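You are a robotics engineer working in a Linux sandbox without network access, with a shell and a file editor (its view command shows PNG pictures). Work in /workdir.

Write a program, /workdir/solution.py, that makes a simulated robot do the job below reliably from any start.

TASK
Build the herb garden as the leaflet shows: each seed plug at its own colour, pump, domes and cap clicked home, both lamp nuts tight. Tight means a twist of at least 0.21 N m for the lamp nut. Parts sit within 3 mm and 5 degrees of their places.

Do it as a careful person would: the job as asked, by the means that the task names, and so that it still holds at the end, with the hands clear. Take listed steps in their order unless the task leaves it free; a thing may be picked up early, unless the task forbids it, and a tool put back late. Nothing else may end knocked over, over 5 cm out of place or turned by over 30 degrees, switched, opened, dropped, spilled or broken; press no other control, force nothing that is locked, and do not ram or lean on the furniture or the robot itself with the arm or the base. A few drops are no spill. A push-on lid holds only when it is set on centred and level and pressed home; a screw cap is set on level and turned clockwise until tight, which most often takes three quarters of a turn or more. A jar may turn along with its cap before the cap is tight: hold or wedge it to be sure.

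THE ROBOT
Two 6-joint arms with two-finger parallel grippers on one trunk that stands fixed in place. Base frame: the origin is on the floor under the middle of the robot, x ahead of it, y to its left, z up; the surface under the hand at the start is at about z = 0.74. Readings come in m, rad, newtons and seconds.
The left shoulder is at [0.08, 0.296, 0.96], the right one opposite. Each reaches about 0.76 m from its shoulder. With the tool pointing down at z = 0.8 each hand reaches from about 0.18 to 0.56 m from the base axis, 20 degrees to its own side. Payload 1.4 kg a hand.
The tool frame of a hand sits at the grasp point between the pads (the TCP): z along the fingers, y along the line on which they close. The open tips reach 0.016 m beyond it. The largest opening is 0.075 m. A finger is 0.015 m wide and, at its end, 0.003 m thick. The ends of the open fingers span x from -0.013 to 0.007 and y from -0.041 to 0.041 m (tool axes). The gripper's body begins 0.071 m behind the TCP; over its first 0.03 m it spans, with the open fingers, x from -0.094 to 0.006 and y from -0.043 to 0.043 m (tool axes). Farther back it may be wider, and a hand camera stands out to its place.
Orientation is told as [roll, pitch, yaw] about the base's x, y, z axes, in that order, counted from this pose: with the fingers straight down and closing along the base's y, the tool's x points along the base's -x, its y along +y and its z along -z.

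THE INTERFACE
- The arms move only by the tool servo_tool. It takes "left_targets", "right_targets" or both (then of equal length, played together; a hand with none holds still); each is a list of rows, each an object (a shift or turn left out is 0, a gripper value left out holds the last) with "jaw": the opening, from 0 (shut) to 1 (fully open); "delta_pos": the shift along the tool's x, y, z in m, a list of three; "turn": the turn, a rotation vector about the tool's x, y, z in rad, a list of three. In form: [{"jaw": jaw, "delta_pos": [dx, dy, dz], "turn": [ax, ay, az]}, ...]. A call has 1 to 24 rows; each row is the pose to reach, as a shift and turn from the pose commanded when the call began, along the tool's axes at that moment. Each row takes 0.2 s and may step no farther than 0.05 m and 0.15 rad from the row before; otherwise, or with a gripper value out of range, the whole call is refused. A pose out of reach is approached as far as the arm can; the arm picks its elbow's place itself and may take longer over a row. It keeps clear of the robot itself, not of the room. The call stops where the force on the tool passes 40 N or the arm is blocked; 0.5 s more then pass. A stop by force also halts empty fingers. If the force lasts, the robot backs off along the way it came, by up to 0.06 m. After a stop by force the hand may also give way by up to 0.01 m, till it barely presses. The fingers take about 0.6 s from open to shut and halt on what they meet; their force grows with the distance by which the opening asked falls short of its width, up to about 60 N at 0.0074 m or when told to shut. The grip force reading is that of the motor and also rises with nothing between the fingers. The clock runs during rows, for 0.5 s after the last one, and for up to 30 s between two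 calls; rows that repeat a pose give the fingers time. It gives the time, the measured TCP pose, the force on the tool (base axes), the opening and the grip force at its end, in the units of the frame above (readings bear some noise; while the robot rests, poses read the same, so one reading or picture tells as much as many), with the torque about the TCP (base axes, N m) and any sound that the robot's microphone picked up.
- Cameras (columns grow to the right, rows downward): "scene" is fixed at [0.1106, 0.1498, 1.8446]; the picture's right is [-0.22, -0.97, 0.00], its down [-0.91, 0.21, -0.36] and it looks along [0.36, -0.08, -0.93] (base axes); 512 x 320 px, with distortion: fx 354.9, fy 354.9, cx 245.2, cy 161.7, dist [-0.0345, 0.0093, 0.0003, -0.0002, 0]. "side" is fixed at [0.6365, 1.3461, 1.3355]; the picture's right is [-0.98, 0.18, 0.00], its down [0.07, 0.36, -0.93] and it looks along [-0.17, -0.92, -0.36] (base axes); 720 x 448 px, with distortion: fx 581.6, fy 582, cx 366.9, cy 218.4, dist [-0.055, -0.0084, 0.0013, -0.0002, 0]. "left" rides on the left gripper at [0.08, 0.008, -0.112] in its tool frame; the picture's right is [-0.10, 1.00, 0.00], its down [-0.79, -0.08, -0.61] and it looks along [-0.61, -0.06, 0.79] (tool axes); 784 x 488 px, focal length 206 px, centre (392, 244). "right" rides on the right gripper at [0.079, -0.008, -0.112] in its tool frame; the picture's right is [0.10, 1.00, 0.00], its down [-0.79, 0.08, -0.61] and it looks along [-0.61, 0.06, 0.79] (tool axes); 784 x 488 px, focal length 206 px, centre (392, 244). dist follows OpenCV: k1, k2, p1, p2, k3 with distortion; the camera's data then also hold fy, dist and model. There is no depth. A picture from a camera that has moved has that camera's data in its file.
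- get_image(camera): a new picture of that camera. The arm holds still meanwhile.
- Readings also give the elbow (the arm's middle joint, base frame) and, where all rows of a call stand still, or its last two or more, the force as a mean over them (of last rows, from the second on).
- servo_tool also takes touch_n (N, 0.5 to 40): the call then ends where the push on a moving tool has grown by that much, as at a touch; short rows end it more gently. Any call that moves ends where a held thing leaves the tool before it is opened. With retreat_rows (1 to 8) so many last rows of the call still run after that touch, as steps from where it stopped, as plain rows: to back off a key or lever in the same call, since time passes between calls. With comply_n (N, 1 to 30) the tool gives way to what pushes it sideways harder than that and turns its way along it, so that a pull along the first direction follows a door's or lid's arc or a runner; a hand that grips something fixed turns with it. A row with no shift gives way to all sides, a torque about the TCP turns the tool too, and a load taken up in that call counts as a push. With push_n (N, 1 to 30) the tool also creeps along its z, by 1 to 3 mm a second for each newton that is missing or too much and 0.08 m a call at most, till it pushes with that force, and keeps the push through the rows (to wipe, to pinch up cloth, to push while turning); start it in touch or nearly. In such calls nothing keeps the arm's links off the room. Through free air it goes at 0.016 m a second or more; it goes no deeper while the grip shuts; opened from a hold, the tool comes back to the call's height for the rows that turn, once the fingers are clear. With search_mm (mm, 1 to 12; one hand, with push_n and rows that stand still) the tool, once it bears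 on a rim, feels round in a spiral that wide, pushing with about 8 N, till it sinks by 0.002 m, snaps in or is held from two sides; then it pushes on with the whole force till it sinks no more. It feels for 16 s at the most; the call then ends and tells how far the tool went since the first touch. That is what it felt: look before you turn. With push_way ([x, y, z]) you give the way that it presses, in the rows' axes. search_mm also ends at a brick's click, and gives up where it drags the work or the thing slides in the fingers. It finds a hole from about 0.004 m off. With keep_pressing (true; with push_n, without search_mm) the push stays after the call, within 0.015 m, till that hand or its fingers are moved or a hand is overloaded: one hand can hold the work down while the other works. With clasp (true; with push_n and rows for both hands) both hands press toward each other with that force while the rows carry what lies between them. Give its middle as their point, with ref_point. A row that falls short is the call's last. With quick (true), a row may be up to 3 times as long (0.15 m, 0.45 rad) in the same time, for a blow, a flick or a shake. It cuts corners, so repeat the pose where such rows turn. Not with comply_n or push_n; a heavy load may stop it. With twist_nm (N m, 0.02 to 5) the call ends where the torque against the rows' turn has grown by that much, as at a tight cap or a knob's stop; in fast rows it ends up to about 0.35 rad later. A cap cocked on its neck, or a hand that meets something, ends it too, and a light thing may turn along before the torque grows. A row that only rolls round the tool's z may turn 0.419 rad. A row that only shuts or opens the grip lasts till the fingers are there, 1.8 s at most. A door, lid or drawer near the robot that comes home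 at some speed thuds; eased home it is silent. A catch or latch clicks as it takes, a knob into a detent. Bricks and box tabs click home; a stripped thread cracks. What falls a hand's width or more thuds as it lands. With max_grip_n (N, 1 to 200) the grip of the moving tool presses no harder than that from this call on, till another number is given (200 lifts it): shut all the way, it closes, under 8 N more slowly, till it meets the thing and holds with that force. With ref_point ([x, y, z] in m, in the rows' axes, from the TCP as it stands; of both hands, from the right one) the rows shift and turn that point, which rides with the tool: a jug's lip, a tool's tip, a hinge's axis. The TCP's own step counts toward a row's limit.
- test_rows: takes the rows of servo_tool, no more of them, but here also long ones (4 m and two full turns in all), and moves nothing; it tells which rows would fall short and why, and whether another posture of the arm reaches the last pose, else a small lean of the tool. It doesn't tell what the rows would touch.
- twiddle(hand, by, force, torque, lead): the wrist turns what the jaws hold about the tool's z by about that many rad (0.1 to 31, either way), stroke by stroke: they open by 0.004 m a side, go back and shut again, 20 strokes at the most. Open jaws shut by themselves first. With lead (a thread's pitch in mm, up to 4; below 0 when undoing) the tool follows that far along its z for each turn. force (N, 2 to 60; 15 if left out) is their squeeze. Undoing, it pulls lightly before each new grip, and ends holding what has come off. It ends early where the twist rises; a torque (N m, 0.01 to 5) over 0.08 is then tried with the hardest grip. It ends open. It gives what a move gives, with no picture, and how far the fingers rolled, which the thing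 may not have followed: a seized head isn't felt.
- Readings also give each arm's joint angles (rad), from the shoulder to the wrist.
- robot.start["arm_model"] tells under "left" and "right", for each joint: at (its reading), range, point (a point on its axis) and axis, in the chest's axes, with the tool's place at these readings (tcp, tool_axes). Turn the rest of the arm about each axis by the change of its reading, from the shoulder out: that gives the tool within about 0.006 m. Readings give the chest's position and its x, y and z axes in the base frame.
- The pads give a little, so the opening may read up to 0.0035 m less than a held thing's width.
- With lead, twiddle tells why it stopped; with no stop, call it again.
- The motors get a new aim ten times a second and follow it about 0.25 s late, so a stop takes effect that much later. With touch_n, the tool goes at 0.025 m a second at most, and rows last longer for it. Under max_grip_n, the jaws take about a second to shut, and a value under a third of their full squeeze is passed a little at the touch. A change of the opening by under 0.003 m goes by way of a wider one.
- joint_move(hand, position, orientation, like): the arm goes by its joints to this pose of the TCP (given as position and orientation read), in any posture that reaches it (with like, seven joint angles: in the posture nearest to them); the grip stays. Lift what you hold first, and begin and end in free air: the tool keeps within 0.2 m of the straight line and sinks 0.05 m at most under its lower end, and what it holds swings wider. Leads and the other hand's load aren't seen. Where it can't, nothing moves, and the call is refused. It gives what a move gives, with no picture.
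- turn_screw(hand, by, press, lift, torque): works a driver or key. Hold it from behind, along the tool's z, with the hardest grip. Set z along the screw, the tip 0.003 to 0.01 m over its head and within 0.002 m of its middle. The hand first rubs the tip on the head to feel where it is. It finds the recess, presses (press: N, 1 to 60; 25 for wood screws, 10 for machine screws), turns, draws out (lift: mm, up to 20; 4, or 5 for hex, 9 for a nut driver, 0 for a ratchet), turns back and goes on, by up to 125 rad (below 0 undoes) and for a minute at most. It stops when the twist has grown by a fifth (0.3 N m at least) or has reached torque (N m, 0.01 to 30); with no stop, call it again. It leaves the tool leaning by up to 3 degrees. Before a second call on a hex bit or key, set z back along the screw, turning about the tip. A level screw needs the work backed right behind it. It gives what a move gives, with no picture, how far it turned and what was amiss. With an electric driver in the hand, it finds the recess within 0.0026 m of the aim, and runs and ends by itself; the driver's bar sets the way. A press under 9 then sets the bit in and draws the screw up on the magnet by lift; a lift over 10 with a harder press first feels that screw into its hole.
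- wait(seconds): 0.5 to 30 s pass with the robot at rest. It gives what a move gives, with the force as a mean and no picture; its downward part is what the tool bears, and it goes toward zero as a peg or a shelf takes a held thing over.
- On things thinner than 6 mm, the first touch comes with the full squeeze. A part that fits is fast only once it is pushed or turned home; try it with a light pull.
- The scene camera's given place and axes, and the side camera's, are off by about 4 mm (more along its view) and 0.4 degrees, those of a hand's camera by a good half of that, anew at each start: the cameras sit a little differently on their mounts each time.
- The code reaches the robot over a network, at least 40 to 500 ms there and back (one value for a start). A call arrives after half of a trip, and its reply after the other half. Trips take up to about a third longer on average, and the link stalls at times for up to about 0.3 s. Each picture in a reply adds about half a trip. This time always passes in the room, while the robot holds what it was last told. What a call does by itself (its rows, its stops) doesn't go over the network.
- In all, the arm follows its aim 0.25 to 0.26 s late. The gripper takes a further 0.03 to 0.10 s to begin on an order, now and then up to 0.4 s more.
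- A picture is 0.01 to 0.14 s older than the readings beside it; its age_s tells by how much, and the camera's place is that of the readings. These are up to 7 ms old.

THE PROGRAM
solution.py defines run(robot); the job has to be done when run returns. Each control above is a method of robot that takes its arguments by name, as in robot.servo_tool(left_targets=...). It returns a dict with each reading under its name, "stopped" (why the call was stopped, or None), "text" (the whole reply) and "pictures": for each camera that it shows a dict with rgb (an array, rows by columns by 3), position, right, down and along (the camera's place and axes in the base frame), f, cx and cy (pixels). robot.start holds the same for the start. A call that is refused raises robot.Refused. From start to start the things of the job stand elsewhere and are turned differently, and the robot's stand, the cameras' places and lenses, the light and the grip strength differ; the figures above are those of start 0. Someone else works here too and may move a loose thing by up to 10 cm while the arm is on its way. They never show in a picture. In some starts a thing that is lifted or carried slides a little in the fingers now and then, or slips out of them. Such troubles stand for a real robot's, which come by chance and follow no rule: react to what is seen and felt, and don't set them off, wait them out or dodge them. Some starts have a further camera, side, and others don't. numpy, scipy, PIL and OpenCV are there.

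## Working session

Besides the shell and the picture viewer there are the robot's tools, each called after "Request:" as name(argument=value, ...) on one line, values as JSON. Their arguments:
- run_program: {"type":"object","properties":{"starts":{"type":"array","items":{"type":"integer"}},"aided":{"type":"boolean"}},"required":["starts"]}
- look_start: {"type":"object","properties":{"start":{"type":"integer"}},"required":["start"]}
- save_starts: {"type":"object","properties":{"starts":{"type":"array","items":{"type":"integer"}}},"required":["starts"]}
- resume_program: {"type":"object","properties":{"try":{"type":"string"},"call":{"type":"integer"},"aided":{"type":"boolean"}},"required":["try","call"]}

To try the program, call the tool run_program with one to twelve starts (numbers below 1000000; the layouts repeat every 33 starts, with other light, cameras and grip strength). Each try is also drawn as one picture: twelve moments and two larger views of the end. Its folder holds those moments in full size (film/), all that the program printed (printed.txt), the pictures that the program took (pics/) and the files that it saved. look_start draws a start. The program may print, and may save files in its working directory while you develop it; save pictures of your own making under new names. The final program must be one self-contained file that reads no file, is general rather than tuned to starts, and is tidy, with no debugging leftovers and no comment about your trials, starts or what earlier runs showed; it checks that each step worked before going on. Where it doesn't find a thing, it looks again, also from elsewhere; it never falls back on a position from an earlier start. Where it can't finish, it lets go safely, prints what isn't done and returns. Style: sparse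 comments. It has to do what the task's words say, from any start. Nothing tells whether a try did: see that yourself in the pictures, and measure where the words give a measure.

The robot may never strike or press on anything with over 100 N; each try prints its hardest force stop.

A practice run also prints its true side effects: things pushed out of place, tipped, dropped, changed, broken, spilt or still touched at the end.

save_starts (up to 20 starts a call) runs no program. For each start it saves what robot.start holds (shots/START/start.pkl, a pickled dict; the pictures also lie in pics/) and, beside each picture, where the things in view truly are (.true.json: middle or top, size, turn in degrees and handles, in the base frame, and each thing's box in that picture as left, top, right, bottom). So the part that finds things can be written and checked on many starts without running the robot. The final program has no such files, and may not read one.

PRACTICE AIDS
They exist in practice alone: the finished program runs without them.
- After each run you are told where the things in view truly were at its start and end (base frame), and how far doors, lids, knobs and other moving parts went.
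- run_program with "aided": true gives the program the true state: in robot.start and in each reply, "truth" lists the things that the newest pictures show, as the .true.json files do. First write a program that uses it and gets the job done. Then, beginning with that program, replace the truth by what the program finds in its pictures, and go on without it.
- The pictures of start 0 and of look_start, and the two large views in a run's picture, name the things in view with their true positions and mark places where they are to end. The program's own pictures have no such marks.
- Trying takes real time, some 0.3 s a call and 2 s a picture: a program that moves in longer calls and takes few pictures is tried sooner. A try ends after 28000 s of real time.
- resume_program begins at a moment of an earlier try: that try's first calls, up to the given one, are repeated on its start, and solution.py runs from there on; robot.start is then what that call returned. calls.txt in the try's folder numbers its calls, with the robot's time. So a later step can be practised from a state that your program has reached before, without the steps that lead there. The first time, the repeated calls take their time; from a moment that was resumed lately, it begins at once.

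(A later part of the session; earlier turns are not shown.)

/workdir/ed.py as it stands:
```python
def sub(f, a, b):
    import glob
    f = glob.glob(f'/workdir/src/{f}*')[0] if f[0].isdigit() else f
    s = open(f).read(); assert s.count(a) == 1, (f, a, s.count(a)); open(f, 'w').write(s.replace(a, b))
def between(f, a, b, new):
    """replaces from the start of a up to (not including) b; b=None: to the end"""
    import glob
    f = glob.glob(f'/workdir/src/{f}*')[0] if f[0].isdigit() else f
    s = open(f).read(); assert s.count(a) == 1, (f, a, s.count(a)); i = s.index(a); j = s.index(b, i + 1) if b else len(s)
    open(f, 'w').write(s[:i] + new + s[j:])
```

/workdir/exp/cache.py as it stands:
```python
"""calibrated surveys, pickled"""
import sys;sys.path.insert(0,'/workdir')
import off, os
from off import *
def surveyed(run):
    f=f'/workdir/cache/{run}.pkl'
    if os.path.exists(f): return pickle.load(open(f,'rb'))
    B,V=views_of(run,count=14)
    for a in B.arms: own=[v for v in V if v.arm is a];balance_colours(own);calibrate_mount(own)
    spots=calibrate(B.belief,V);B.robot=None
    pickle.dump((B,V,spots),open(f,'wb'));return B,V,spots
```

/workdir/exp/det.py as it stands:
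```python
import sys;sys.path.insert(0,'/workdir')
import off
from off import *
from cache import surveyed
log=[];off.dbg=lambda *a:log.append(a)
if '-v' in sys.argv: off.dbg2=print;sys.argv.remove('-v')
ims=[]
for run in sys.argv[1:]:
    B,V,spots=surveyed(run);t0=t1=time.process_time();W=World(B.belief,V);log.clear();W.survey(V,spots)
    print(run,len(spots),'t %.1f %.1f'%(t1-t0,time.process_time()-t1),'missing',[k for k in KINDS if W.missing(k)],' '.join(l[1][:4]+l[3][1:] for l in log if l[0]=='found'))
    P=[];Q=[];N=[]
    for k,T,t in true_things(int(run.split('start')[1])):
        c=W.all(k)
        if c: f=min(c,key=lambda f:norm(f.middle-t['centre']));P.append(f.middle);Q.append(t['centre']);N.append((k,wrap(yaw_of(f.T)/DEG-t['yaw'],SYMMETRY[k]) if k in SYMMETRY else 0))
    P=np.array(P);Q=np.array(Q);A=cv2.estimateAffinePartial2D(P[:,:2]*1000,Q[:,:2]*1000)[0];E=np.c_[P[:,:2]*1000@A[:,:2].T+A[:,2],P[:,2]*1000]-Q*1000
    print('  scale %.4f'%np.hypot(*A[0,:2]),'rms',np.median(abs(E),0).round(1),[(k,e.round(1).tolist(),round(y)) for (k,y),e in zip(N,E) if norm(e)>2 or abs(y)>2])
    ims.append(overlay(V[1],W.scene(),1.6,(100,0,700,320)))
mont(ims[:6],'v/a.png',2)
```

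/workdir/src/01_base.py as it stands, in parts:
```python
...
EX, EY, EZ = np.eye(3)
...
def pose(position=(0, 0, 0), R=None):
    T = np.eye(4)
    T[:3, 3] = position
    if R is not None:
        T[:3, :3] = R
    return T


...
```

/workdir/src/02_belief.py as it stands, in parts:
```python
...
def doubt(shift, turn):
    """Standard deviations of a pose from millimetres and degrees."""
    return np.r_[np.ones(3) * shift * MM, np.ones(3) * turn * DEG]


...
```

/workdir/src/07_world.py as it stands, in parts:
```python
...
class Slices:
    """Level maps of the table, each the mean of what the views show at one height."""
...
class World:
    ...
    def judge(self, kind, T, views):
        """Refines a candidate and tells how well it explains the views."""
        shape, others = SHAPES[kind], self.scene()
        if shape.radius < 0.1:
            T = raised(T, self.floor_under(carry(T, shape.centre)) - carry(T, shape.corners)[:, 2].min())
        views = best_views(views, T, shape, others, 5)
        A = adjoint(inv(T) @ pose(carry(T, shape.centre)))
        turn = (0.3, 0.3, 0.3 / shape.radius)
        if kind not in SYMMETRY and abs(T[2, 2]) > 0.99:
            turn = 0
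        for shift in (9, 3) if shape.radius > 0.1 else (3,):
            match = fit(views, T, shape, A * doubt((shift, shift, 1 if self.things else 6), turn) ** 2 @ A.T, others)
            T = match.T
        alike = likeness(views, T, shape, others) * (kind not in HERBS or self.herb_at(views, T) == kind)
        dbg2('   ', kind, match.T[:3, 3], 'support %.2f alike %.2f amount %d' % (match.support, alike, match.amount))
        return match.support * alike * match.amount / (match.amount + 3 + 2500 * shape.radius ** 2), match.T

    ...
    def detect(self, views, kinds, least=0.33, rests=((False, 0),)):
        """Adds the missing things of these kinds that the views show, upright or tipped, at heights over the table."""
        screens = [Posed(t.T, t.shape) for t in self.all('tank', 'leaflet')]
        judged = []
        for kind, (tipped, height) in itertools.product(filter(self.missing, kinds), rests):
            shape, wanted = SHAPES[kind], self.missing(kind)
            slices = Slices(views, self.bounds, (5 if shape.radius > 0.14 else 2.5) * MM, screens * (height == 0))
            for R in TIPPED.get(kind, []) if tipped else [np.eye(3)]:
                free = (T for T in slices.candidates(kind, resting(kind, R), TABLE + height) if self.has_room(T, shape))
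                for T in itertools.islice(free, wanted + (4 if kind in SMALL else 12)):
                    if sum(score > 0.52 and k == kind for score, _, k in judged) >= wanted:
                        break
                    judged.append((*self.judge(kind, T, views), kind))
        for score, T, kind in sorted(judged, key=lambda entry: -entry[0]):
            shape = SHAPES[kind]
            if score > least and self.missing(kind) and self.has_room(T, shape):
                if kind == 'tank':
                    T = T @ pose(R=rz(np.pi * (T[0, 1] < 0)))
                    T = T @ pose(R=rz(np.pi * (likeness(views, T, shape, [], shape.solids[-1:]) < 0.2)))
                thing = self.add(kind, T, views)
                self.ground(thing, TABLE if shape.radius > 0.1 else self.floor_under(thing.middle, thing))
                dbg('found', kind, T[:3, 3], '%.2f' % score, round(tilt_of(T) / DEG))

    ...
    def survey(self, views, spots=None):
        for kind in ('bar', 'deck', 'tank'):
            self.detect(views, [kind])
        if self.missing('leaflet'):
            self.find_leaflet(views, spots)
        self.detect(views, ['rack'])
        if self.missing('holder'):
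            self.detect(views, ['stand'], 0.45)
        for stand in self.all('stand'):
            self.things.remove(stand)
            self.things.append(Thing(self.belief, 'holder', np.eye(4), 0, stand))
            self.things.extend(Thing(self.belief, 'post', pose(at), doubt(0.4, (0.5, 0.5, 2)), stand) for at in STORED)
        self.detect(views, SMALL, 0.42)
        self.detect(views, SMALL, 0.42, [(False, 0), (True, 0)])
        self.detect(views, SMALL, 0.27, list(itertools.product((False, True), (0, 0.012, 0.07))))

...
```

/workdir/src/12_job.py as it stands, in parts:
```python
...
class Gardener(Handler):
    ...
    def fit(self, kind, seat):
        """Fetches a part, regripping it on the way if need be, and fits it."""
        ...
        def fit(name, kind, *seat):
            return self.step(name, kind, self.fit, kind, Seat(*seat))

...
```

Request:
run_program(starts=[121,122,123,124,125,126,127,128,129,130,131])

```text
start 121: the program ran to its end; ended at 50 s after 44 calls; force stops 0; side effects: none; picture: runs/025_start121/film.png
truly, at the start (base frame, m): garden tank middle [0.585, -0.045, 0.775], turned 89.0 degrees; pod deck middle [0.431, 0.259, 0.751], turned -1.0 degrees; pod basket middle [0.556, 0.424, 0.764], turned 4.0 degrees; basil seed plug middle [0.395, -0.156, 0.77], turned -27.0 degrees; pod basket middle [0.27, 0.437, 0.764], turned 165.0 degrees; thyme seed plug middle [0.48, -0.325, 0.776], turned -90.0 degrees; pod basket middle [0.463, 0.147, 0.764], turned 138.0 degrees; dill seed plug middle [0.405, -0.26, 0.77], turned 54.0 degrees; pod basket middle [0.429, 0.411, 0.764], turned 56.0 degrees; chive seed plug middle [0.258, -0.312, 0.77], turned 77.0 degrees; lamp bar middle [0.297, -0.088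, 0.748], turned -89.0 degrees; lamp post middle [0.507, -0.534, 0.835], turned -59.0 degrees; lamp post middle [0.579, -0.49, 0.835], turned -59.0 degrees; water pump middle [0.475, 0.041, 0.758], turned -64.0 degrees; pod dome middle [0.308, -0.479, 0.758], turned 1.0 degrees; pod dome middle [0.403, -0.433, 0.758], turned -163.0 degrees
truly, at the end (base frame, m): garden tank middle [0.585, -0.045, 0.775], turned 89.0 degrees; pod deck middle [0.431, 0.259, 0.751], turned -1.0 degrees; pod basket middle [0.556, 0.424, 0.764], turned 4.0 degrees; basil seed plug middle [0.395, -0.156, 0.77], turned -27.0 degrees; pod basket middle [0.27, 0.437, 0.764], turned 165.0 degrees; thyme seed plug middle [0.48, -0.325, 0.776], turned -90.0 degrees; pod basket middle [0.463, 0.147, 0.764], turned 138.0 degrees; dill seed plug middle [0.405, -0.26, 0.77], turned 54.0 degrees; pod basket middle [0.429, 0.411, 0.764], turned 56.0 degrees; chive seed plug middle [0.258, -0.312, 0.77], turned 77.0 degrees; lamp bar middle [0.297, -0.088, 0.748], turned -89.0 degrees; lamp post middle [0.507, -0.534, 0.835], turned -59.0 degrees; lamp post middle [0.579, -0.49, 0.835], turned -59.0 degrees; water pump middle [0.475, 0.041, 0.758], turned -64.0 degrees; pod dome middle [0.308, -0.479, 0.758], turned 1.0 degrees; pod dome middle [0.403, -0.433, 0.758], turned -163.0 degrees

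start 122: the program ran to its end; ended at 59 s after 44 calls; force stops 0; side effects: none; picture: runs/025_start122/film.png
truly, at the start (base frame, m): garden tank middle [0.527, -0.023, 0.775], turned -88.0 degrees; pod deck middle [0.441, 0.303, 0.751], turned -171.0 degrees; pod basket middle [0.492, 0.495, 0.764], turned 57.0 degrees; basil seed plug middle [0.389, -0.189, 0.77], turned 176.0 degrees; pod basket middle [0.395, 0.452, 0.764], turned 87.0 degrees; thyme seed plug middle [0.461, -0.27, 0.776], turned -93.0 degrees; pod basket middle [0.634, 0.425, 0.764], turned 142.0 degrees; dill seed plug middle [0.683, -0.215, 0.77], turned -53.0 degrees; pod basket middle [0.637, 0.155, 0.764], turned 141.0 degrees; chive seed plug middle [0.341, -0.263, 0.776], turned -93.0 degrees; lamp bar middle [0.304, -0.029, 0.748], turned -92.0 degrees; lamp post middle [0.526, -0.433, 0.835], turned -95.0 degrees; lamp post middle [0.609, -0.44, 0.835], turned -95.0 degrees; water pump middle [0.391, 0.142, 0.758], turned 153.0 degrees; pod dome middle [0.434, -0.432, 0.758], turned 4.0 degrees; pod dome middle [0.385, -0.344, 0.758], turned -87.0 degrees
truly, at the end (base frame, m): garden tank middle [0.527, -0.023, 0.775], turned -88.0 degrees; pod deck middle [0.441, 0.303, 0.751], turned -171.0 degrees; pod basket middle [0.492, 0.495, 0.764], turned 57.0 degrees; basil seed plug middle [0.389, -0.189, 0.77], turned 176.0 degrees; pod basket middle [0.395, 0.452, 0.764], turned 87.0 degrees; thyme seed plug middle [0.461, -0.27, 0.776], turned -93.0 degrees; pod basket middle [0.634, 0.425, 0.764], turned 142.0 degrees; dill seed plug middle [0.683, -0.215, 0.77], turned -53.0 degrees; pod basket middle [0.637, 0.155, 0.764], turned 141.0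 degrees; chive seed plug middle [0.341, -0.263, 0.776], turned -93.0 degrees; lamp bar middle [0.304, -0.029, 0.748], turned -92.0 degrees; lamp post middle [0.526, -0.433, 0.835], turned -95.0 degrees; lamp post middle [0.609, -0.44, 0.835], turned -95.0 degrees; water pump middle [0.391, 0.142, 0.758], turned 153.0 degrees; pod dome middle [0.434, -0.432, 0.758], turned 4.0 degrees; pod dome middle [0.385, -0.344, 0.758], turned -87.0 degrees

start 123: the program ran to its end; ended at 51 s after 44 calls; force stops 0; side effects: none; picture: runs/025_start123/film.png
truly, at the start (base frame, m): garden tank middle [0.593, 0.089, 0.775], turned -92.0 degrees; pod deck middle [0.488, 0.353, 0.751], turned 4.0 degrees; pod basket middle [0.318, 0.475, 0.764], turned -99.0 degrees; basil seed plug middle [0.454, -0.093, 0.77], turned 151.0 degrees; pod basket middle [0.552, 0.508, 0.764], turned -44.0 degrees; thyme seed plug middle [0.507, -0.141, 0.77], turned 167.0 degrees; pod basket middle [0.448, 0.469, 0.764], turned 131.0 degrees; dill seed plug middle [0.695, -0.196, 0.77], turned 84.0 degrees; pod basket middle [0.452, 0.578, 0.764], turned -39.0 degrees; chive seed plug middle [0.397, -0.173, 0.776], turned -92.0 degrees; lamp bar middle [0.337, 0.06, 0.748], turned 87.0 degrees; lamp post middle [0.528, -0.359, 0.835], turned -104.0 degrees; lamp post middle [0.609, -0.379, 0.835], turned -104.0 degrees; water pump middle [0.433, 0.215, 0.758], turned -126.0 degrees; pod dome middle [0.384, -0.324, 0.758], turned -169.0 degrees; pod dome middle [0.457, -0.253, 0.758], turned -84.0 degrees
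truly, at the end (base frame, m): garden tank middle [0.593, 0.089, 0.775], turned -92.0 degrees; pod deck middle [0.488, 0.353, 0.751], turned 4.0 degrees; pod basket middle [0.318, 0.475, 0.764], turned -99.0 degrees; basil seed plug middle [0.454, -0.093, 0.77], turned 151.0 degrees; pod basket middle [0.552, 0.508, 0.764], turned -44.0 degrees; thyme seed plug middle [0.507, -0.141, 0.77], turned 167.0 degrees; pod basket middle [0.448, 0.469, 0.764], turned 131.0 degrees; dill seed plug middle [0.695, -0.196, 0.77], turned 84.0 degrees; pod basket middle [0.452, 0.578, 0.764], turned -39.0 degrees; chive seed plug middle [0.397, -0.173, 0.776], turned -92.0 degrees; lamp bar middle [0.337, 0.06, 0.748], turned 87.0 degrees; lamp post middle [0.528, -0.359, 0.835], turned -104.0 degrees; lamp post middle [0.609, -0.379, 0.835], turned -104.0 degrees; water pump middle [0.433, 0.215, 0.758], turned -126.0 degrees; pod dome middle [0.384, -0.324, 0.758], turned -169.0 degrees; pod dome middle [0.457, -0.253, 0.758], turned -84.0 degrees

start 124: the program ran to its end; ended at 69 s after 44 calls; force stops 0; side effects: none; picture: runs/025_start124/film.png
truly, at the start (base frame, m): garden tank middle [0.594, -0.048, 0.775], turned -92.0 degrees; pod deck middle [0.748, 0.304, 0.751], turned 2.0 degrees; pod basket middle [0.562, 0.302, 0.764], turned 177.0 degrees; basil seed plug middle [0.357, -0.247, 0.77], turned 15.0 degrees; pod basket middle [0.574, 0.412, 0.764], turned 51.0 degrees; thyme seed plug middle [0.53, -0.325, 0.776], turned -90.0 degrees; pod basket middle [0.414, 0.238, 0.764], turned -17.0 degrees; dill seed plug middle [0.511, -0.267, 0.77], turned -55.0 degrees; pod basket middle [0.468, 0.361, 0.764], turned -2.0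 degrees; chive seed plug middle [0.309, -0.315, 0.77], turned 75.0 degrees; lamp bar middle [0.342, -0.029, 0.748], turned -93.0 degrees; lamp post middle [0.515, -0.515, 0.835], turned -79.0 degrees; lamp post middle [0.598, -0.499, 0.835], turned -79.0 degrees; water pump middle [0.455, 0.033, 0.758], turned 83.0 degrees; pod dome middle [0.39, -0.433, 0.758], turned 150.0 degrees; pod dome middle [0.484, -0.406, 0.758], turned -36.0 degrees
truly, at the end (base frame, m): garden tank middle [0.594, -0.048, 0.775], turned -92.0 degrees; pod deck middle [0.748, 0.304, 0.751], turned 2.0 degrees; pod basket middle [0.562, 0.302, 0.764], turned 177.0 degrees; basil seed plug middle [0.357, -0.247, 0.77], turned 15.0 degrees; pod basket middle [0.574, 0.412, 0.764], turned 51.0 degrees; thyme seed plug middle [0.53, -0.325, 0.776], turned -90.0 degrees; pod basket middle [0.414, 0.238, 0.764], turned -17.0 degrees; dill seed plug middle [0.511, -0.267, 0.77], turned -55.0 degrees; pod basket middle [0.468, 0.361, 0.764], turned -2.0 degrees; chive seed plug middle [0.309, -0.315, 0.77], turned 75.0 degrees; lamp bar middle [0.342, -0.029, 0.748], turned -93.0 degrees; lamp post middle [0.515, -0.515, 0.835], turned -79.0 degrees; lamp post middle [0.598, -0.499, 0.835], turned -79.0 degrees; water pump middle [0.455, 0.033, 0.758], turned 83.0 degrees; pod dome middle [0.39, -0.433, 0.758], turned 150.0 degrees; pod dome middle [0.484, -0.406, 0.758], turned -36.0 degrees

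start 125: the program ran to its end; ended at 51 s after 44 calls; force stops 0; side effects: none; picture: runs/025_start125/film.png
truly, at the start (base frame, m): garden tank middle [0.526, -0.044, 0.775], turned -90.0 degrees; pod deck middle [0.494, 0.32, 0.751], turned 1.0 degrees; pod basket middle [0.352, 0.507, 0.764], turned -54.0 degrees; basil seed plug middle [0.406, -0.294, 0.776], turned -91.0 degrees; pod basket middle [0.495, 0.194, 0.764], turned -91.0 degrees; thyme seed plug middle [0.466, -0.295, 0.776], turned -91.0 degrees; pod basket middle [0.635, 0.139, 0.764], turned -85.0 degrees; dill seed plug middle [0.628, -0.259, 0.77], turned 176.0 degrees; pod basket middle [0.59, 0.499, 0.764], turned 73.0 degrees; chive seed plug middle [0.407, -0.211, 0.77], turned -16.0 degrees; lamp bar middle [0.285, -0.035, 0.748], turned -90.0 degrees; lamp post middle [0.497, -0.453, 0.835], turned -95.0 degrees; lamp post middle [0.58, -0.46, 0.835], turned -95.0 degrees; water pump middle [0.382, 0.196, 0.758], turned -116.0 degrees; pod dome middle [0.397, -0.425, 0.758], turned 45.0 degrees; pod dome middle [0.472, -0.382, 0.758], turned -71.0 degrees
truly, at the end (base frame, m): garden tank middle [0.526, -0.044, 0.775], turned -90.0 degrees; pod deck middle [0.494, 0.32, 0.751], turned 1.0 degrees; pod basket middle [0.352, 0.507, 0.764], turned -54.0 degrees; basil seed plug middle [0.406, -0.294, 0.776], turned -91.0 degrees; pod basket middle [0.495, 0.194, 0.764], turned -91.0 degrees; thyme seed plug middle [0.466, -0.295, 0.776], turned -91.0 degrees; pod basket middle [0.635, 0.139, 0.764], turned -85.0 degrees; dill seed plug middle [0.628, -0.259, 0.77], turned 176.0 degrees; pod basket middle [0.59, 0.499, 0.764], turned 73.0 degrees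; chive seed plug middle [0.407, -0.211, 0.77], turned -16.0 degrees; lamp bar middle [0.285, -0.035, 0.748], turned -90.0 degrees; lamp post middle [0.497, -0.453, 0.835], turned -95.0 degrees; lamp post middle [0.58, -0.46, 0.835], turned -95.0 degrees; water pump middle [0.382, 0.196, 0.758], turned -116.0 degrees; pod dome middle [0.397, -0.425, 0.758], turned 45.0 degrees; pod dome middle [0.472, -0.382, 0.758], turned -71.0 degrees

start 126: the program ran to its end; ended at 73 s after 44 calls; force stops 0; side effects: none; picture: runs/025_start126/film.png
truly, at the start (base frame, m): garden tank middle [0.635, -0.08, 0.775], turned 86.0 degrees; pod deck middle [0.546, 0.243, 0.751], turned 3.0 degrees; pod basket middle [0.388, 0.375, 0.764], turned -113.0 degrees; basil seed plug middle [0.427, -0.171, 0.77], turned -63.0 degrees; pod basket middle [0.465, 0.124, 0.764], turned 1.0 degrees; thyme seed plug middle [0.53, -0.325, 0.776], turned -90.0 degrees; pod basket middle [0.313, 0.376, 0.764], turned 105.0 degrees; dill seed plug middle [0.649, -0.323, 0.776], turned 73.0 degrees; pod basket middle [0.526, 0.415, 0.764], turned 25.0 degrees; chive seed plug middle [0.41, -0.222, 0.77], turned -35.0 degrees; lamp bar middle [0.34, -0.099, 0.748], turned -90.0 degrees; lamp post middle [0.503, -0.51, 0.835], turned -83.0 degrees; lamp post middle [0.586, -0.5, 0.835], turned -83.0 degrees; water pump middle [0.456, 0.028, 0.758], turned -126.0 degrees; pod dome middle [0.422, -0.463, 0.758], turned 88.0 degrees; pod dome middle [0.375, -0.393, 0.758], turned -179.0 degrees
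truly, at the end (base frame, m): garden tank middle [0.635, -0.08, 0.775], turned 86.0 degrees; pod deck middle [0.546, 0.243, 0.751], turned 3.0 degrees; pod basket middle [0.388, 0.375, 0.764], turned -113.0 degrees; basil seed plug middle [0.427, -0.171, 0.77], turned -63.0 degrees; pod basket middle [0.465, 0.124, 0.764], turned 1.0 degrees; thyme seed plug middle [0.53, -0.325, 0.776], turned -90.0 degrees; pod basket middle [0.313, 0.376, 0.764], turned 105.0 degrees; dill seed plug middle [0.649, -0.323, 0.776], turned 73.0 degrees; pod basket middle [0.526, 0.415, 0.764], turned 25.0 degrees; chive seed plug middle [0.41, -0.222, 0.77], turned -35.0 degrees; lamp bar middle [0.34, -0.099, 0.748], turned -90.0 degrees; lamp post middle [0.503, -0.51, 0.835], turned -83.0 degrees; lamp post middle [0.586, -0.5, 0.835], turned -83.0 degrees; water pump middle [0.456, 0.028, 0.758], turned -126.0 degrees; pod dome middle [0.422, -0.463, 0.758], turned 88.0 degrees; pod dome middle [0.375, -0.393, 0.758], turned -179.0 degrees

start 127: the program ran to its end; ended at 50 s after 44 calls; force stops 0; side effects: none; picture: runs/025_start127/film.png
truly, at the start (base frame, m): garden tank middle [0.552, 0.078, 0.775], turned -94.0 degrees; pod deck middle [0.501, 0.355, 0.751], turned 2.0 degrees; pod basket middle [0.352, 0.514, 0.764], turned -117.0 degrees; basil seed plug middle [0.537, -0.156, 0.776], turned -90.0 degrees; pod basket middle [0.446, 0.549, 0.764], turned -11.0 degrees; thyme seed plug middle [0.597, -0.156, 0.776], turned -90.0 degrees; pod basket middle [0.614, 0.49, 0.764], turned -157.0 degrees; dill seed plug middle [0.638, -0.25, 0.77], turned 22.0 degrees; pod basket middle [0.519, 0.611, 0.764], turned -35.0 degrees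; chive seed plug middle [0.373, -0.212, 0.77], turned -1.0 degrees; lamp bar middle [0.353, 0.097, 0.748], turned -90.0 degrees; lamp post middle [0.456, -0.352, 0.835], turned -76.0 degrees; lamp post middle [0.538, -0.331, 0.835], turned -76.0 degrees; water pump middle [0.428, 0.201, 0.758], turned 60.0 degrees; pod dome middle [0.37, -0.307, 0.758], turned 132.0 degrees; pod dome middle [0.467, -0.232, 0.758], turned -65.0 degrees
truly, at the end (base frame, m): garden tank middle [0.552, 0.078, 0.775], turned -94.0 degrees; pod deck middle [0.501, 0.355, 0.751], turned 2.0 degrees; pod basket middle [0.352, 0.514, 0.764], turned -117.0 degrees; basil seed plug middle [0.537, -0.156, 0.776], turned -90.0 degrees; pod basket middle [0.446, 0.549, 0.764], turned -11.0 degrees; thyme seed plug middle [0.597, -0.156, 0.776], turned -90.0 degrees; pod basket middle [0.614, 0.49, 0.764], turned -157.0 degrees; dill seed plug middle [0.638, -0.25, 0.77], turned 22.0 degrees; pod basket middle [0.519, 0.611, 0.764], turned -35.0 degrees; chive seed plug middle [0.373, -0.212, 0.77], turned -1.0 degrees; lamp bar middle [0.353, 0.097, 0.748], turned -90.0 degrees; lamp post middle [0.456, -0.352, 0.835], turned -76.0 degrees; lamp post middle [0.538, -0.331, 0.835], turned -76.0 degrees; water pump middle [0.428, 0.201, 0.758], turned 60.0 degrees; pod dome middle [0.37, -0.307, 0.758], turned 132.0 degrees; pod dome middle [0.467, -0.232, 0.758], turned -65.0 degrees

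start 128: the program ran to its end; ended at 48 s after 44 calls; force stops 0; side effects: none; picture: runs/025_start128/film.png
truly, at the start (base frame, m): garden tank middle [0.513, 0.014, 0.775], turned -91.0 degrees; pod deck middle [0.508, 0.351, 0.751], turned -21.0 degrees; pod basket middle [0.298, 0.534, 0.764], turned -165.0 degrees; basil seed plug middle [0.42, -0.225, 0.776], turned -90.0 degrees; pod basket middle [0.466, 0.563, 0.764], turned 65.0 degrees; thyme seed plug middle [0.48, -0.225, 0.776], turned -90.0 degrees; pod basket middle [0.592, 0.542, 0.764], turned 140.0 degrees; dill seed plug middle [0.54, -0.225, 0.776], turned -90.0 degrees; pod basket middle [0.632, 0.068, 0.764], turned -152.0 degrees; chive seed plug middle [0.26, -0.251, 0.77], turned -29.0 degrees; lamp bar middle [0.287, 0.044, 0.748], turned -91.0 degrees; lamp post middle [0.535, -0.423, 0.835], turned -64.0 degrees; lamp post middle [0.611, -0.385, 0.835], turned -64.0 degrees; water pump middle [0.36, 0.182, 0.758], turned -107.0 degrees; pod dome middle [0.306, -0.343, 0.758], turned -85.0 degrees; pod dome middle [0.375, -0.305, 0.758], turned 54.0 degrees
truly, at the end (base frame, m): garden tank middle [0.513, 0.014, 0.775], turned -91.0 degrees; pod deck middle [0.508, 0.351, 0.751], turned -21.0 degrees; pod basket middle [0.298, 0.534, 0.764], turned -165.0 degrees; basil seed plug middle [0.42, -0.225, 0.776], turned -90.0 degrees; pod basket middle [0.466, 0.563, 0.764], turned 65.0 degrees; thyme seed plug middle [0.48, -0.225, 0.776], turned -90.0 degrees; pod basket middle [0.592, 0.542, 0.764], turned 140.0 degrees; dill seed plug middle [0.54, -0.225, 0.776], turned -90.0 degrees; pod basket middle [0.632, 0.068, 0.764], turned -152.0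 degrees; chive seed plug middle [0.26, -0.251, 0.77], turned -29.0 degrees; lamp bar middle [0.287, 0.044, 0.748], turned -91.0 degrees; lamp post middle [0.535, -0.423, 0.835], turned -64.0 degrees; lamp post middle [0.611, -0.385, 0.835], turned -64.0 degrees; water pump middle [0.36, 0.182, 0.758], turned -107.0 degrees; pod dome middle [0.306, -0.343, 0.758], turned -85.0 degrees; pod dome middle [0.375, -0.305, 0.758], turned 54.0 degrees

start 129: the program ran to its end; ended at 60 s after 44 calls; force stops 0; side effects: none; picture: runs/025_start129/film.png
truly, at the start (base frame, m): garden tank middle [0.506, 0.0, 0.775], turned -91.0 degrees; pod deck middle [0.46, 0.259, 0.751], turned 2.0 degrees; pod basket middle [0.528, 0.511, 0.764], turned -69.0 degrees; basil seed plug middle [0.443, -0.234, 0.77], turned -28.0 degrees; pod basket middle [0.639, 0.051, 0.764], turned -50.0 degrees; thyme seed plug middle [0.495, -0.277, 0.776], turned -91.0 degrees; pod basket middle [0.341, 0.36, 0.764], turned 156.0 degrees; dill seed plug middle [0.555, -0.277, 0.776], turned -91.0 degrees; pod basket middle [0.633, 0.384, 0.764], turned -10.0 degrees; chive seed plug middle [0.265, -0.277, 0.77], turned -69.0 degrees; lamp bar middle [0.305, -0.002, 0.748], turned -88.0 degrees; lamp post middle [0.509, -0.461, 0.835], turned -75.0 degrees; lamp post middle [0.59, -0.439, 0.835], turned -75.0 degrees; water pump middle [0.377, 0.144, 0.758], turned -176.0 degrees; pod dome middle [0.4, -0.489, 0.758], turned 18.0 degrees; pod dome middle [0.316, -0.344, 0.758], turned 76.0 degrees
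truly, at the end (base frame, m): garden tank middle [0.506, 0.0, 0.775], turned -91.0 degrees; pod deck middle [0.46, 0.259, 0.751], turned 2.0 degrees; pod basket middle [0.528, 0.511, 0.764], turned -69.0 degrees; basil seed plug middle [0.443, -0.234, 0.77], turned -28.0 degrees; pod basket middle [0.639, 0.051, 0.764], turned -50.0 degrees; thyme seed plug middle [0.495, -0.277, 0.776], turned -91.0 degrees; pod basket middle [0.341, 0.36, 0.764], turned 156.0 degrees; dill seed plug middle [0.555, -0.277, 0.776], turned -91.0 degrees; pod basket middle [0.633, 0.384, 0.764], turned -10.0 degrees; chive seed plug middle [0.265, -0.277, 0.77], turned -69.0 degrees; lamp bar middle [0.305, -0.002, 0.748], turned -88.0 degrees; lamp post middle [0.509, -0.461, 0.835], turned -75.0 degrees; lamp post middle [0.59, -0.439, 0.835], turned -75.0 degrees; water pump middle [0.377, 0.144, 0.758], turned -176.0 degrees; pod dome middle [0.4, -0.489, 0.758], turned 18.0 degrees; pod dome middle [0.316, -0.344, 0.758], turned 76.0 degrees

start 130: the program ran to its end; ended at 51 s after 44 calls; force stops 0; side effects: none; picture: runs/025_start130/film.png
truly, at the start (base frame, m): garden tank middle [0.555, -0.053, 0.775], turned 95.0 degrees; pod deck middle [0.452, 0.217, 0.751], turned -2.0 degrees; pod basket middle [0.359, 0.33, 0.764], turned 128.0 degrees; basil seed plug middle [0.365, -0.247, 0.77], turned -73.0 degrees; pod basket middle [0.462, 0.415, 0.764], turned -77.0 degrees; thyme seed plug middle [0.497, -0.365, 0.77], turned 76.0 degrees; pod basket middle [0.288, 0.315, 0.764], turned -3.0 degrees; dill seed plug middle [0.54, -0.325, 0.776], turned -90.0 degrees; pod basket middle [0.6, 0.422, 0.764], turned -117.0 degrees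; chive seed plug middle [0.259, -0.412, 0.77], turned -157.0 degrees; lamp bar middle [0.289, -0.07, 0.748], turned -90.0 degrees; lamp post middle [0.442, -0.508, 0.835], turned -81.0 degrees; lamp post middle [0.525, -0.496, 0.835], turned -81.0 degrees; water pump middle [0.367, 0.105, 0.758], turned -150.0 degrees; pod dome middle [0.342, -0.489, 0.758], turned 90.0 degrees; pod dome middle [0.374, -0.405, 0.758], turned -94.0 degrees
truly, at the end (base frame, m): garden tank middle [0.555, -0.053, 0.775], turned 95.0 degrees; pod deck middle [0.452, 0.217, 0.751], turned -2.0 degrees; pod basket middle [0.359, 0.33, 0.764], turned 128.0 degrees; basil seed plug middle [0.365, -0.247, 0.77], turned -73.0 degrees; pod basket middle [0.462, 0.415, 0.764], turned -77.0 degrees; thyme seed plug middle [0.497, -0.365, 0.77], turned 76.0 degrees; pod basket middle [0.288, 0.315, 0.764], turned -3.0 degrees; dill seed plug middle [0.54, -0.325, 0.776], turned -90.0 degrees; pod basket middle [0.6, 0.422, 0.764], turned -117.0 degrees; chive seed plug middle [0.259, -0.412, 0.77], turned -157.0 degrees; lamp bar middle [0.289, -0.07, 0.748], turned -90.0 degrees; lamp post middle [0.442, -0.508, 0.835], turned -81.0 degrees; lamp post middle [0.525, -0.496, 0.835], turned -81.0 degrees; water pump middle [0.367, 0.105, 0.758], turned -150.0 degrees; pod dome middle [0.342, -0.489, 0.758], turned 90.0 degrees; pod dome middle [0.374, -0.405, 0.758], turned -94.0 degrees

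start 131: the program ran to its end; ended at 55 s after 44 calls; force stops 0; side effects: none; picture: runs/025_start131/film.png
truly, at the start (base frame, m): garden tank middle [0.518, 0.057, 0.775], turned -90.0 degrees; pod deck middle [0.447, 0.382, 0.751], turned -4.0 degrees; pod basket middle [0.313, 0.525, 0.764], turned 71.0 degrees; basil seed plug middle [0.373, -0.165, 0.77], turned -133.0 degrees; pod basket middle [0.431, 0.526, 0.764], turned 174.0 degrees; thyme seed plug middle [0.646, -0.071, 0.77], turned 93.0 degrees; pod basket middle [0.636, 0.196, 0.764], turned 107.0 degrees; dill seed plug middle [0.592, -0.23, 0.776], turned 164.0 degrees; pod basket middle [0.641, 0.406, 0.764], turned -144.0 degrees; chive seed plug middle [0.307, -0.226, 0.776], turned 66.0 degrees; lamp bar middle [0.293, 0.013, 0.748], turned -93.0 degrees; lamp post middle [0.407, -0.398, 0.835], turned -108.0 degrees; lamp post middle [0.487, -0.425, 0.835], turned -108.0 degrees; water pump middle [0.386, 0.197, 0.758], turned -78.0 degrees; pod dome middle [0.311, -0.301, 0.758], turned -79.0 degrees; pod dome middle [0.4, -0.3, 0.758], turned -122.0 degrees
truly, at the end (base frame, m): garden tank middle [0.518, 0.057, 0.775], turned -90.0 degrees; pod deck middle [0.447, 0.382, 0.751], turned -4.0 degrees; pod basket middle [0.313, 0.525, 0.764], turned 71.0 degrees; basil seed plug middle [0.373, -0.165, 0.77], turned -133.0 degrees; pod basket middle [0.431, 0.526, 0.764], turned 174.0 degrees; thyme seed plug middle [0.646, -0.071, 0.77], turned 93.0 degrees; pod basket middle [0.636, 0.196, 0.764], turned 107.0 degrees; dill seed plug middle [0.592, -0.23, 0.776], turned 164.0 degrees; pod basket middle [0.641, 0.406, 0.764], turned -144.0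 degrees; chive seed plug middle [0.307, -0.226, 0.776], turned 66.0 degrees; lamp bar middle [0.293, 0.013, 0.748], turned -93.0 degrees; lamp post middle [0.407, -0.398, 0.835], turned -108.0 degrees; lamp post middle [0.487, -0.425, 0.835], turned -108.0 degrees; water pump middle [0.386, 0.197, 0.758], turned -78.0 degrees; pod dome middle [0.311, -0.301, 0.758], turned -79.0 degrees; pod dome middle [0.4, -0.3, 0.758], turned -122.0 degrees
```

```bash
cd /workdir; ls -ld --time-style=full-iso runs/024_start106/log.pkl runs/025_start121/log.pkl runs/024_start119/log.pkl
```

```text
-rw-r--r-- 1 agent agent 75752 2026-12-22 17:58:30.669511948 +0000 runs/024_start106/log.pkl
-rw-r--r-- 1 agent agent 75774 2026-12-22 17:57:00.313508137 +0000 runs/024_start119/log.pkl
-rw-r--r-- 1 agent agent 75973 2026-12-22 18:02:04.601520971 +0000 runs/025_start121/log.pkl
```

```bash
cd /workdir; for d in runs/024* runs/022*; do a=$(ls -tr $d/pics/*.png | head -1); b=$(ls -t $d/pics/*.png | head -1); echo $d $(stat -c %y $a | cut -c12-19) $(stat -c %y $b | cut -c12-19) $(ls $d/pics/*.png | wc -l) $(tail -1 $d/dbg.txt | cut -c1-14); done; (cd /workdir; nohup python exp/det.py $(cd runs; ls -d 024* 022_start{35,41}) > v/det1.txt 2>&1 &  nohup python exp/det.py $(cd runs; ls -d 025* 022_start{71,72}) > v/det2.txt 2>&1 & )
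```

```text
runs/024_start106 00:00:00 00:00:00 34 [44 51s] cpu 1
runs/024_start108 00:00:00 00:00:00 34 [44 59s] cpu 1
runs/024_start110 00:00:00 00:00:00 34 [44 61s] cpu 0
runs/024_start111 00:00:00 00:00:00 34 [44 52s] cpu 0
runs/024_start112 00:00:00 00:00:00 34 [44 50s] cpu 1
runs/024_start113 00:00:00 00:00:00 34 [44 56s] cpu 1
runs/024_start114 00:00:00 00:00:00 34 [44 48s] cpu 0
runs/024_start115 00:00:00 00:00:00 34 [44 56s] cpu 0
runs/024_start116 00:00:00 00:00:00 34 [44 54s] cpu 0
runs/024_start117 00:00:00 00:00:00 34 [44 53s] cpu 0
runs/024_start118 00:00:00 00:00:00 34 [44 50s] cpu 0
runs/024_start119 00:00:00 00:00:00 34 [44 50s] cpu 1
runs/022_start35 00:00:00 00:00:00 219 [1029 1806s] c
runs/022_start37 00:00:00 00:00:00 221 [717 1264s] cp
runs/022_start41 00:00:00 00:00:00 34 [44 78s] cpu 2
runs/022_start43 00:00:00 00:00:00 193 [825 1190s] cp
runs/022_start68 00:00:00 00:00:00 152 [369 708s] cpu
runs/022_start70 00:00:00 00:00:00 86 [278 456s] cpu
runs/022_start71 00:00:00 00:00:00 103 [470 888s] cpu
runs/022_start72 00:00:00 00:00:00 124 [357 514s] cpu
```

```bash
cd /workdir && for d in runs/024* runs/022*; do echo ${d#runs/} $(stat -c %w $d/log.pkl | cut -c12-19) $(stat -c %y $d/log.pkl | cut -c12-19); done | paste - - -
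```

```text
024_start106 17:56:29 17:58:30	024_start108 17:55:38 17:58:01	024_start110 17:55:37 17:57:58
024_start111 17:54:45 17:57:10	024_start112 17:54:45 17:57:06	024_start113 17:55:40 17:58:00
024_start114 17:54:45 17:57:08	024_start115 17:56:37 17:58:44	024_start116 17:56:39 17:58:44
024_start117 17:55:39 17:57:54	024_start118 17:56:40 17:58:38	024_start119 17:54:44 17:57:00
022_start35 16:33:16 17:14:57	022_start37 16:33:17 17:05:05	022_start41 16:33:15 16:36:05
022_start43 16:33:17 17:04:51	022_start68 16:32:22 16:49:13	022_start70 16:32:22 16:46:21
022_start71 16:32:22 16:58:17	022_start72 16:32:22 16:48:26	
```

```bash
cd /workdir; sleep 120; cat v/det1.txt v/det2.txt | cut -c1-260; pgrep -f det.py
```

```text
022_start35 2625 t 0.0 7.7 missing [] bar.74 deck.67 tank.68 rack.50 stan.64 dome.89 dome.88 dome.86 dome.85 bask.71 bask.66 nut.66 cap.64 dill.63 chiv.60 bask.60 nut.54 bask.54 basi.53 pump.52 thym.42
  scale 0.9972 rms [0.2 0.3 0.4] []
022_start41 1846 t 0.0 11.3 missing ['bar'] deck.58 tank.67 rack.48 stan.62 dome.86 dome.85 dome.83 dome.66 cap.61 bask.60 pump.60 bask.59 nut.59 dill.56 basi.55 nut.54 thym.52 bask.49 chiv.60 bask.42
  scale 0.9971 rms [0.3 0.3 0.4] []
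024_start106 2996 t 0.0 7.9 missing [] bar.73 deck.58 tank.65 rack.48 stan.65 dome.88 dome.87 dome.78 nut.71 nut.70 dome.66 basi.62 cap.61 dill.61 thym.60 pump.60 bask.59 bask.58 bask.50 bask.48 chiv.47
  scale 0.9952 rms [0.3 0.2 0.4] []
024_start108 2854 t 0.0 11.5 missing [] bar.71 deck.68 tank.65 rack.40 stan.64 dome.89 dome.88 dome.86 dome.79 nut.67 bask.64 pump.64 basi.63 bask.63 bask.62 thym.60 nut.55 chiv.55 dill.54 cap.48 bask.34
  scale 0.9970 rms [0.3 0.4 0.4] []
024_start110 2623 t 0.0 7.6 missing [] bar.68 deck.67 tank.67 rack.47 stan.64 dome.86 dome.85 dome.84 dome.83 cap.68 bask.68 pump.66 nut.65 nut.64 bask.63 basi.62 bask.59 dill.54 bask.53 thym.49 chiv.48
  scale 0.9968 rms [0.5 0.4 0.4] []
024_start111 3855 t 0.0 8.4 missing ['bar'] deck.60 tank.67 rack.48 stan.63 dome.90 dome.88 dome.76 nut.67 cap.66 bask.65 dill.63 bask.62 pump.61 nut.60 basi.57 thym.54 chiv.53 bask.53 bask.52 dome.86
  scale 0.9960 rms [0.2 0.3 0.4] []
024_start112 2351 t 0.0 12.5 missing [] bar.71 deck.60 tank.67 rack.47 stan.59 dome.89 dome.84 dome.82 dome.79 pump.65 nut.65 bask.63 cap.62 thym.60 bask.60 basi.57 bask.56 nut.51 chiv.51 bask.50 dill.34
  scale 0.9971 rms [0.2 0.4 0.4] []
024_start113 2898 t 0.0 8.3 missing [] bar.73 deck.63 tank.66 rack.41 stan.63 dome.88 dome.86 dome.81 dome.78 nut.69 nut.67 pump.65 bask.63 cap.63 bask.57 bask.57 chiv.56 bask.55 dill.55 basi.54 thym.53
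  scale 0.9964 rms [0.3 0.5 0.5] [('bar', [3.2, 1.8, -8.0], 1)]
024_start114 2661 t 0.0 12.0 missing [] bar.73 deck.69 tank.69 rack.50 stan.64 dome.87 dome.87 dome.85 dome.81 pump.66 nut.63 bask.63 cap.61 bask.58 dill.58 chiv.58 bask.57 nut.53 bask.48 basi.45 thym.39
  scale 0.9968 rms [0.2 0.3 0.4] []
024_start115 3705 t 0.0 7.6 missing [] bar.71 deck.67 tank.67 rack.45 stan.66 dome.90 dome.88 dome.85 dome.85 pump.69 cap.67 bask.64 nut.64 thym.63 dill.62 nut.61 bask.60 bask.59 basi.56 chiv.53 bask.51
  scale 0.9973 rms [0.3 0.2 0.5] []
024_start116 1798 t 0.0 8.2 missing [] bar.81 deck.68 tank.69 rack.59 stan.65 dome.91 dome.89 dome.86 nut.73 nut.73 dome.73 cap.70 pump.68 chiv.66 bask.60 bask.59 dill.57 bask.54 bask.52 basi.50 thym.45
  scale 0.9974 rms [0.3 0.4 0.5] []
024_start117 2705 t 0.0 7.2 missing [] bar.73 deck.70 tank.69 rack.48 stan.62 dome.88 dome.86 dome.86 dome.76 cap.67 pump.65 bask.65 nut.62 dill.62 basi.61 thym.60 bask.59 chiv.53 bask.53 bask.52 nut.50
  scale 0.9978 rms [0.2 0.4 0.4] []
024_start118 1546 t 0.0 11.0 missing [] bar.70 deck.65 tank.65 rack.49 stan.65 dome.87 dome.86 dome.80 bask.73 cap.72 nut.66 pump.65 dome.60 bask.59 dill.59 nut.58 bask.57 bask.55 thym.54 basi.47 chiv.41
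  scale 0.9968 rms [0.3 0.3 0.4] []
024_start119 4509 t 0.0 10.6 missing [] bar.63 deck.65 tank.68 rack.46 stan.62 dome.90 dome.88 dome.87 dome.84 cap.67 pump.66 thym.65 nut.65 nut.64 bask.62 dill.56 bask.56 basi.54 bask.49 chiv.49 bask.31
  scale 0.9965 rms [0.3 0.4 0.4] []
022_start71 1984 t 0.0 7.8 missing [] bar.74 deck.63 tank.60 rack.45 stan.59 dome.86 dome.85 dome.77 nut.66 nut.66 pump.61 dome.61 dill.60 bask.59 bask.58 basi.56 cap.55 bask.54 chiv.51 bask.51 thym.43
  scale 0.9966 rms [0.3 0.2 0.4] []
022_start72 3209 t 0.0 8.0 missing [] bar.74 deck.66 tank.68 rack.52 stan.65 dome.89 dome.89 dome.85 dome.83 pump.68 nut.65 cap.64 nut.62 basi.60 bask.59 bask.59 bask.58 dill.56 bask.55 chiv.47 thym.52
  scale 0.9974 rms [0.2 0.4 0.4] []
025_start121 2597 t 0.0 10.3 missing [] bar.78 deck.61 tank.44 rack.47 stan.63 dome.89 dome.85 dome.83 dome.82 cap.67 nut.66 nut.66 bask.65 pump.64 basi.59 bask.55 dill.54 bask.53 chiv.50 bask.48 thym.46
  scale 0.9968 rms [0.3 0.3 0.5] [('tank', [2.8, 27.6, -0.5], 0)]
025_start122 2583 t 0.0 7.5 missing [] bar.74 deck.72 tank.70 rack.51 stan.65 dome.89 dome.88 dome.86 cap.67 bask.66 pump.65 nut.64 dome.64 bask.63 bask.62 bask.60 thym.59 dill.57 nut.55 basi.54 chiv.49
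  scale 0.9977 rms [0.4 0.3 0.4] []
025_start123 2659 t 0.0 7.6 missing [] bar.67 deck.65 tank.65 rack.43 stan.64 dome.87 dome.87 dome.86 dome.71 nut.68 thym.66 cap.64 nut.64 bask.63 pump.62 basi.60 bask.55 chiv.55 bask.55 dill.54 bask.52
  scale 0.9966 rms [0.3 0.3 0.5] [('bar', [1.2, -1.7, -5.6], -1)]
025_start124 2411 t 0.0 8.5 missing [] bar.74 deck.57 tank.70 rack.45 stan.61 dome.87 dome.87 dome.82 cap.74 nut.69 pump.68 nut.67 dill.62 bask.61 basi.57 bask.55 bask.54 bask.53 dome.51 chiv.47 thym.51
  scale 0.9949 rms [0.3 0.5 0.4] [('bar', [2.6, 2.2, -0.5], 0)]
025_start125 3175 t 0.0 8.0 missing [] bar.76 deck.70 tank.70 rack.48 stan.62 dome.91 dome.88 dome.88 dome.79 pump.67 cap.67 bask.66 nut.65 bask.62 dill.60 bask.58 chiv.57 bask.56 nut.54 thym.53 basi.46
  scale 0.9982 rms [0.3 0.3 0.4] []
025_start126 2095 t 0.0 9.0 missing [] bar.75 deck.62 tank.67 rack.48 stan.59 dome.87 dome.87 cap.70 nut.68 nut.68 bask.64 pump.64 bask.61 dome.60 bask.56 bask.54 dill.53 thym.53 dome.52 chiv.50 basi.49
  scale 0.9986 rms [0.4 0.3 0.5] []
025_start127 2389 t 0.0 13.5 missing [] bar.73 deck.69 tank.66 rack.48 stan.63 dome.87 dome.86 dome.85 dome.78 bask.67 nut.65 pump.63 bask.62 chiv.60 bask.58 nut.58 cap.57 dill.54 bask.51 basi.42 thym.42
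  scale 0.9966 rms [0.5 0.4 0.4] []
025_start128 3368 t 0.0 7.8 missing [] bar.73 deck.69 tank.70 rack.42 stan.66 dome.87 dome.85 dome.85 dome.75 bask.69 cap.66 nut.64 nut.64 bask.62 pump.61 dill.61 bask.59 basi.56 thym.56 bask.52 chiv.52
  scale 0.9974 rms [0.2 0.3 0.4] []
025_start129 2509 t 0.0 7.9 missing [] bar.72 deck.58 tank.67 rack.46 stan.60 dome.87 dome.86 dome.85 dome.73 bask.69 bask.61 cap.60 dill.59 pump.58 nut.58 thym.57 bask.56 nut.55 bask.54 basi.53 chiv.48
  scale 0.9975 rms [0.3 0.4 0.4] []
025_start130 2321 t 0.0 7.5 missing [] bar.80 deck.63 tank.67 rack.48 stan.63 dome.91 dome.86 dome.84 cap.73 nut.65 bask.59 dome.59 pump.57 nut.56 dill.56 bask.53 basi.53 bask.53 bask.50 thym.49 chiv.46
  scale 0.9968 rms [0.4 0.1 0.4] []
025_start131 3346 t 0.0 6.9 missing [] bar.74 deck.67 tank.70 rack.47 stan.62 dome.88 dome.88 dome.81 dome.81 pump.66 thym.64 nut.62 bask.61 bask.61 cap.60 bask.59 dill.58 basi.56 nut.53 bask.52 chiv.51
  scale 0.9966 rms [0.3 0.3 0.4] []
```

```bash
cd /workdir && cat > p_.py <<'E'
from ed import *
sub('07', "Slices(views, self.bounds, (5 if", "Slices(views, self.bounds + [[-0.05], [0.03]], (5 if")
sub('07', "for kind in ('bar', 'deck', 'tank'):", "for kind in ('deck', 'bar', 'tank'):")
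between('07', "        for shift in (9, 3) if", "        alike =", """        for shift, slides in ((9, (0, -0.025, 0.025)), (3, [0]))[int(shape.radius < 0.1):]:
            covariance = A * doubt((shift, shift, 1 if self.things else 6), turn) ** 2 @ A.T
            match = max((fit(views, T @ pose(EX * slide), shape, covariance, others) for slide in slides),
                        key=lambda match: match.support)
            T = match.T
""")
E
python p_.py; python exp/det.py 022_start41 024_start111 024_start113 025_start121 > v/d1.txt & python exp/det.py 025_start123 025_start124 024_start119 024_start108 | cut -c1-230; wait; cut -c1-230 v/d1.txt
```

```text
025_start123 2659 t 0.0 11.2 missing [] deck.66 bar.66 tank.64 rack.43 stan.64 dome.87 dome.87 dome.85 dome.71 nut.68 thym.66 cap.64 bask.63 nut.63 pump.62 basi.60 bask.59 bask.56 chiv.54 dill.54 bask.52
  scale 0.9966 rms [0.3 0.2 0.5] [('bar', [0.8, -1.4, -4.5], -1)]
025_start124 2411 t 0.0 10.5 missing [] deck.57 bar.72 tank.69 rack.53 stan.61 dome.88 dome.87 dome.82 cap.74 nut.70 pump.68 nut.67 dill.63 bask.60 basi.59 bask.54 bask.52 dome.52 bask.50 chiv.46 thym.51
  scale 0.9949 rms [0.3 0.5 0.4] [('bar', [2.6, 2.5, -0.5], 0)]
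024_start119 4509 t 0.0 14.8 missing [] deck.64 bar.63 tank.67 rack.51 stan.62 dome.90 dome.89 dome.87 dome.84 cap.66 pump.66 bask.65 nut.64 thym.64 bask.62 dill.56 nut.50 bask.49 basi.45 chiv.44 bask.31
  scale 0.9968 rms [0.3 0.4 0.4] []
024_start108 2854 t 0.0 14.3 missing [] deck.67 bar.70 tank.65 rack.49 stan.64 dome.89 dome.87 dome.85 dome.79 nut.66 basi.65 bask.64 pump.64 bask.62 bask.61 cap.59 nut.55 dill.54 thym.48 chiv.46 bask.35
  scale 0.9970 rms [0.3 0.4 0.4] []
022_start41 1846 t 0.0 16.7 missing [] deck.58 bar.67 tank.67 rack.50 stan.63 dome.87 dome.85 dome.83 dome.66 cap.60 bask.60 pump.60 nut.59 bask.59 dill.56 basi.55 nut.53 thym.51 bask.48 chiv.60 bask.42
  scale 0.9978 rms [0.3 0.2 0.4] []
024_start111 3855 t 0.0 10.8 missing [] deck.60 bar.74 tank.66 rack.48 stan.63 dome.90 dome.88 dome.87 dome.76 nut.67 cap.66 bask.65 dill.63 bask.62 pump.61 nut.60 basi.58 bask.53 thym.52 bask.52 chiv.47
  scale 0.9962 rms [0.2 0.3 0.4] []
024_start113 2898 t 0.0 14.3 missing [] deck.68 bar.74 tank.65 rack.44 stan.63 dome.86 dome.85 dome.80 cap.68 nut.68 nut.67 dome.66 pump.65 bask.63 bask.62 bask.56 bask.55 dill.53 basi.45 thym.45 chiv.42
  scale 0.9975 rms [0.5 0.5 0.5] [('dome', [-0.8, -0.5, 2.9], 0), ('chive', [0.0, 0.5, 2.3], 0), ('post', [-0.1, 0.6, 3.6], 0), ('post', [-0.5, 0.8, 2.8], 0)]
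025_start121 2597 t 0.0 12.8 missing [] deck.61 bar.78 tank.64 rack.48 stan.62 dome.89 dome.86 dome.85 dome.84 cap.68 nut.66 bask.66 nut.66 pump.65 basi.60 bask.56 dill.54 bask.53 chiv.51 bask.49 thym.47
  scale 0.9967 rms [0.2 0.2 0.4] []
```

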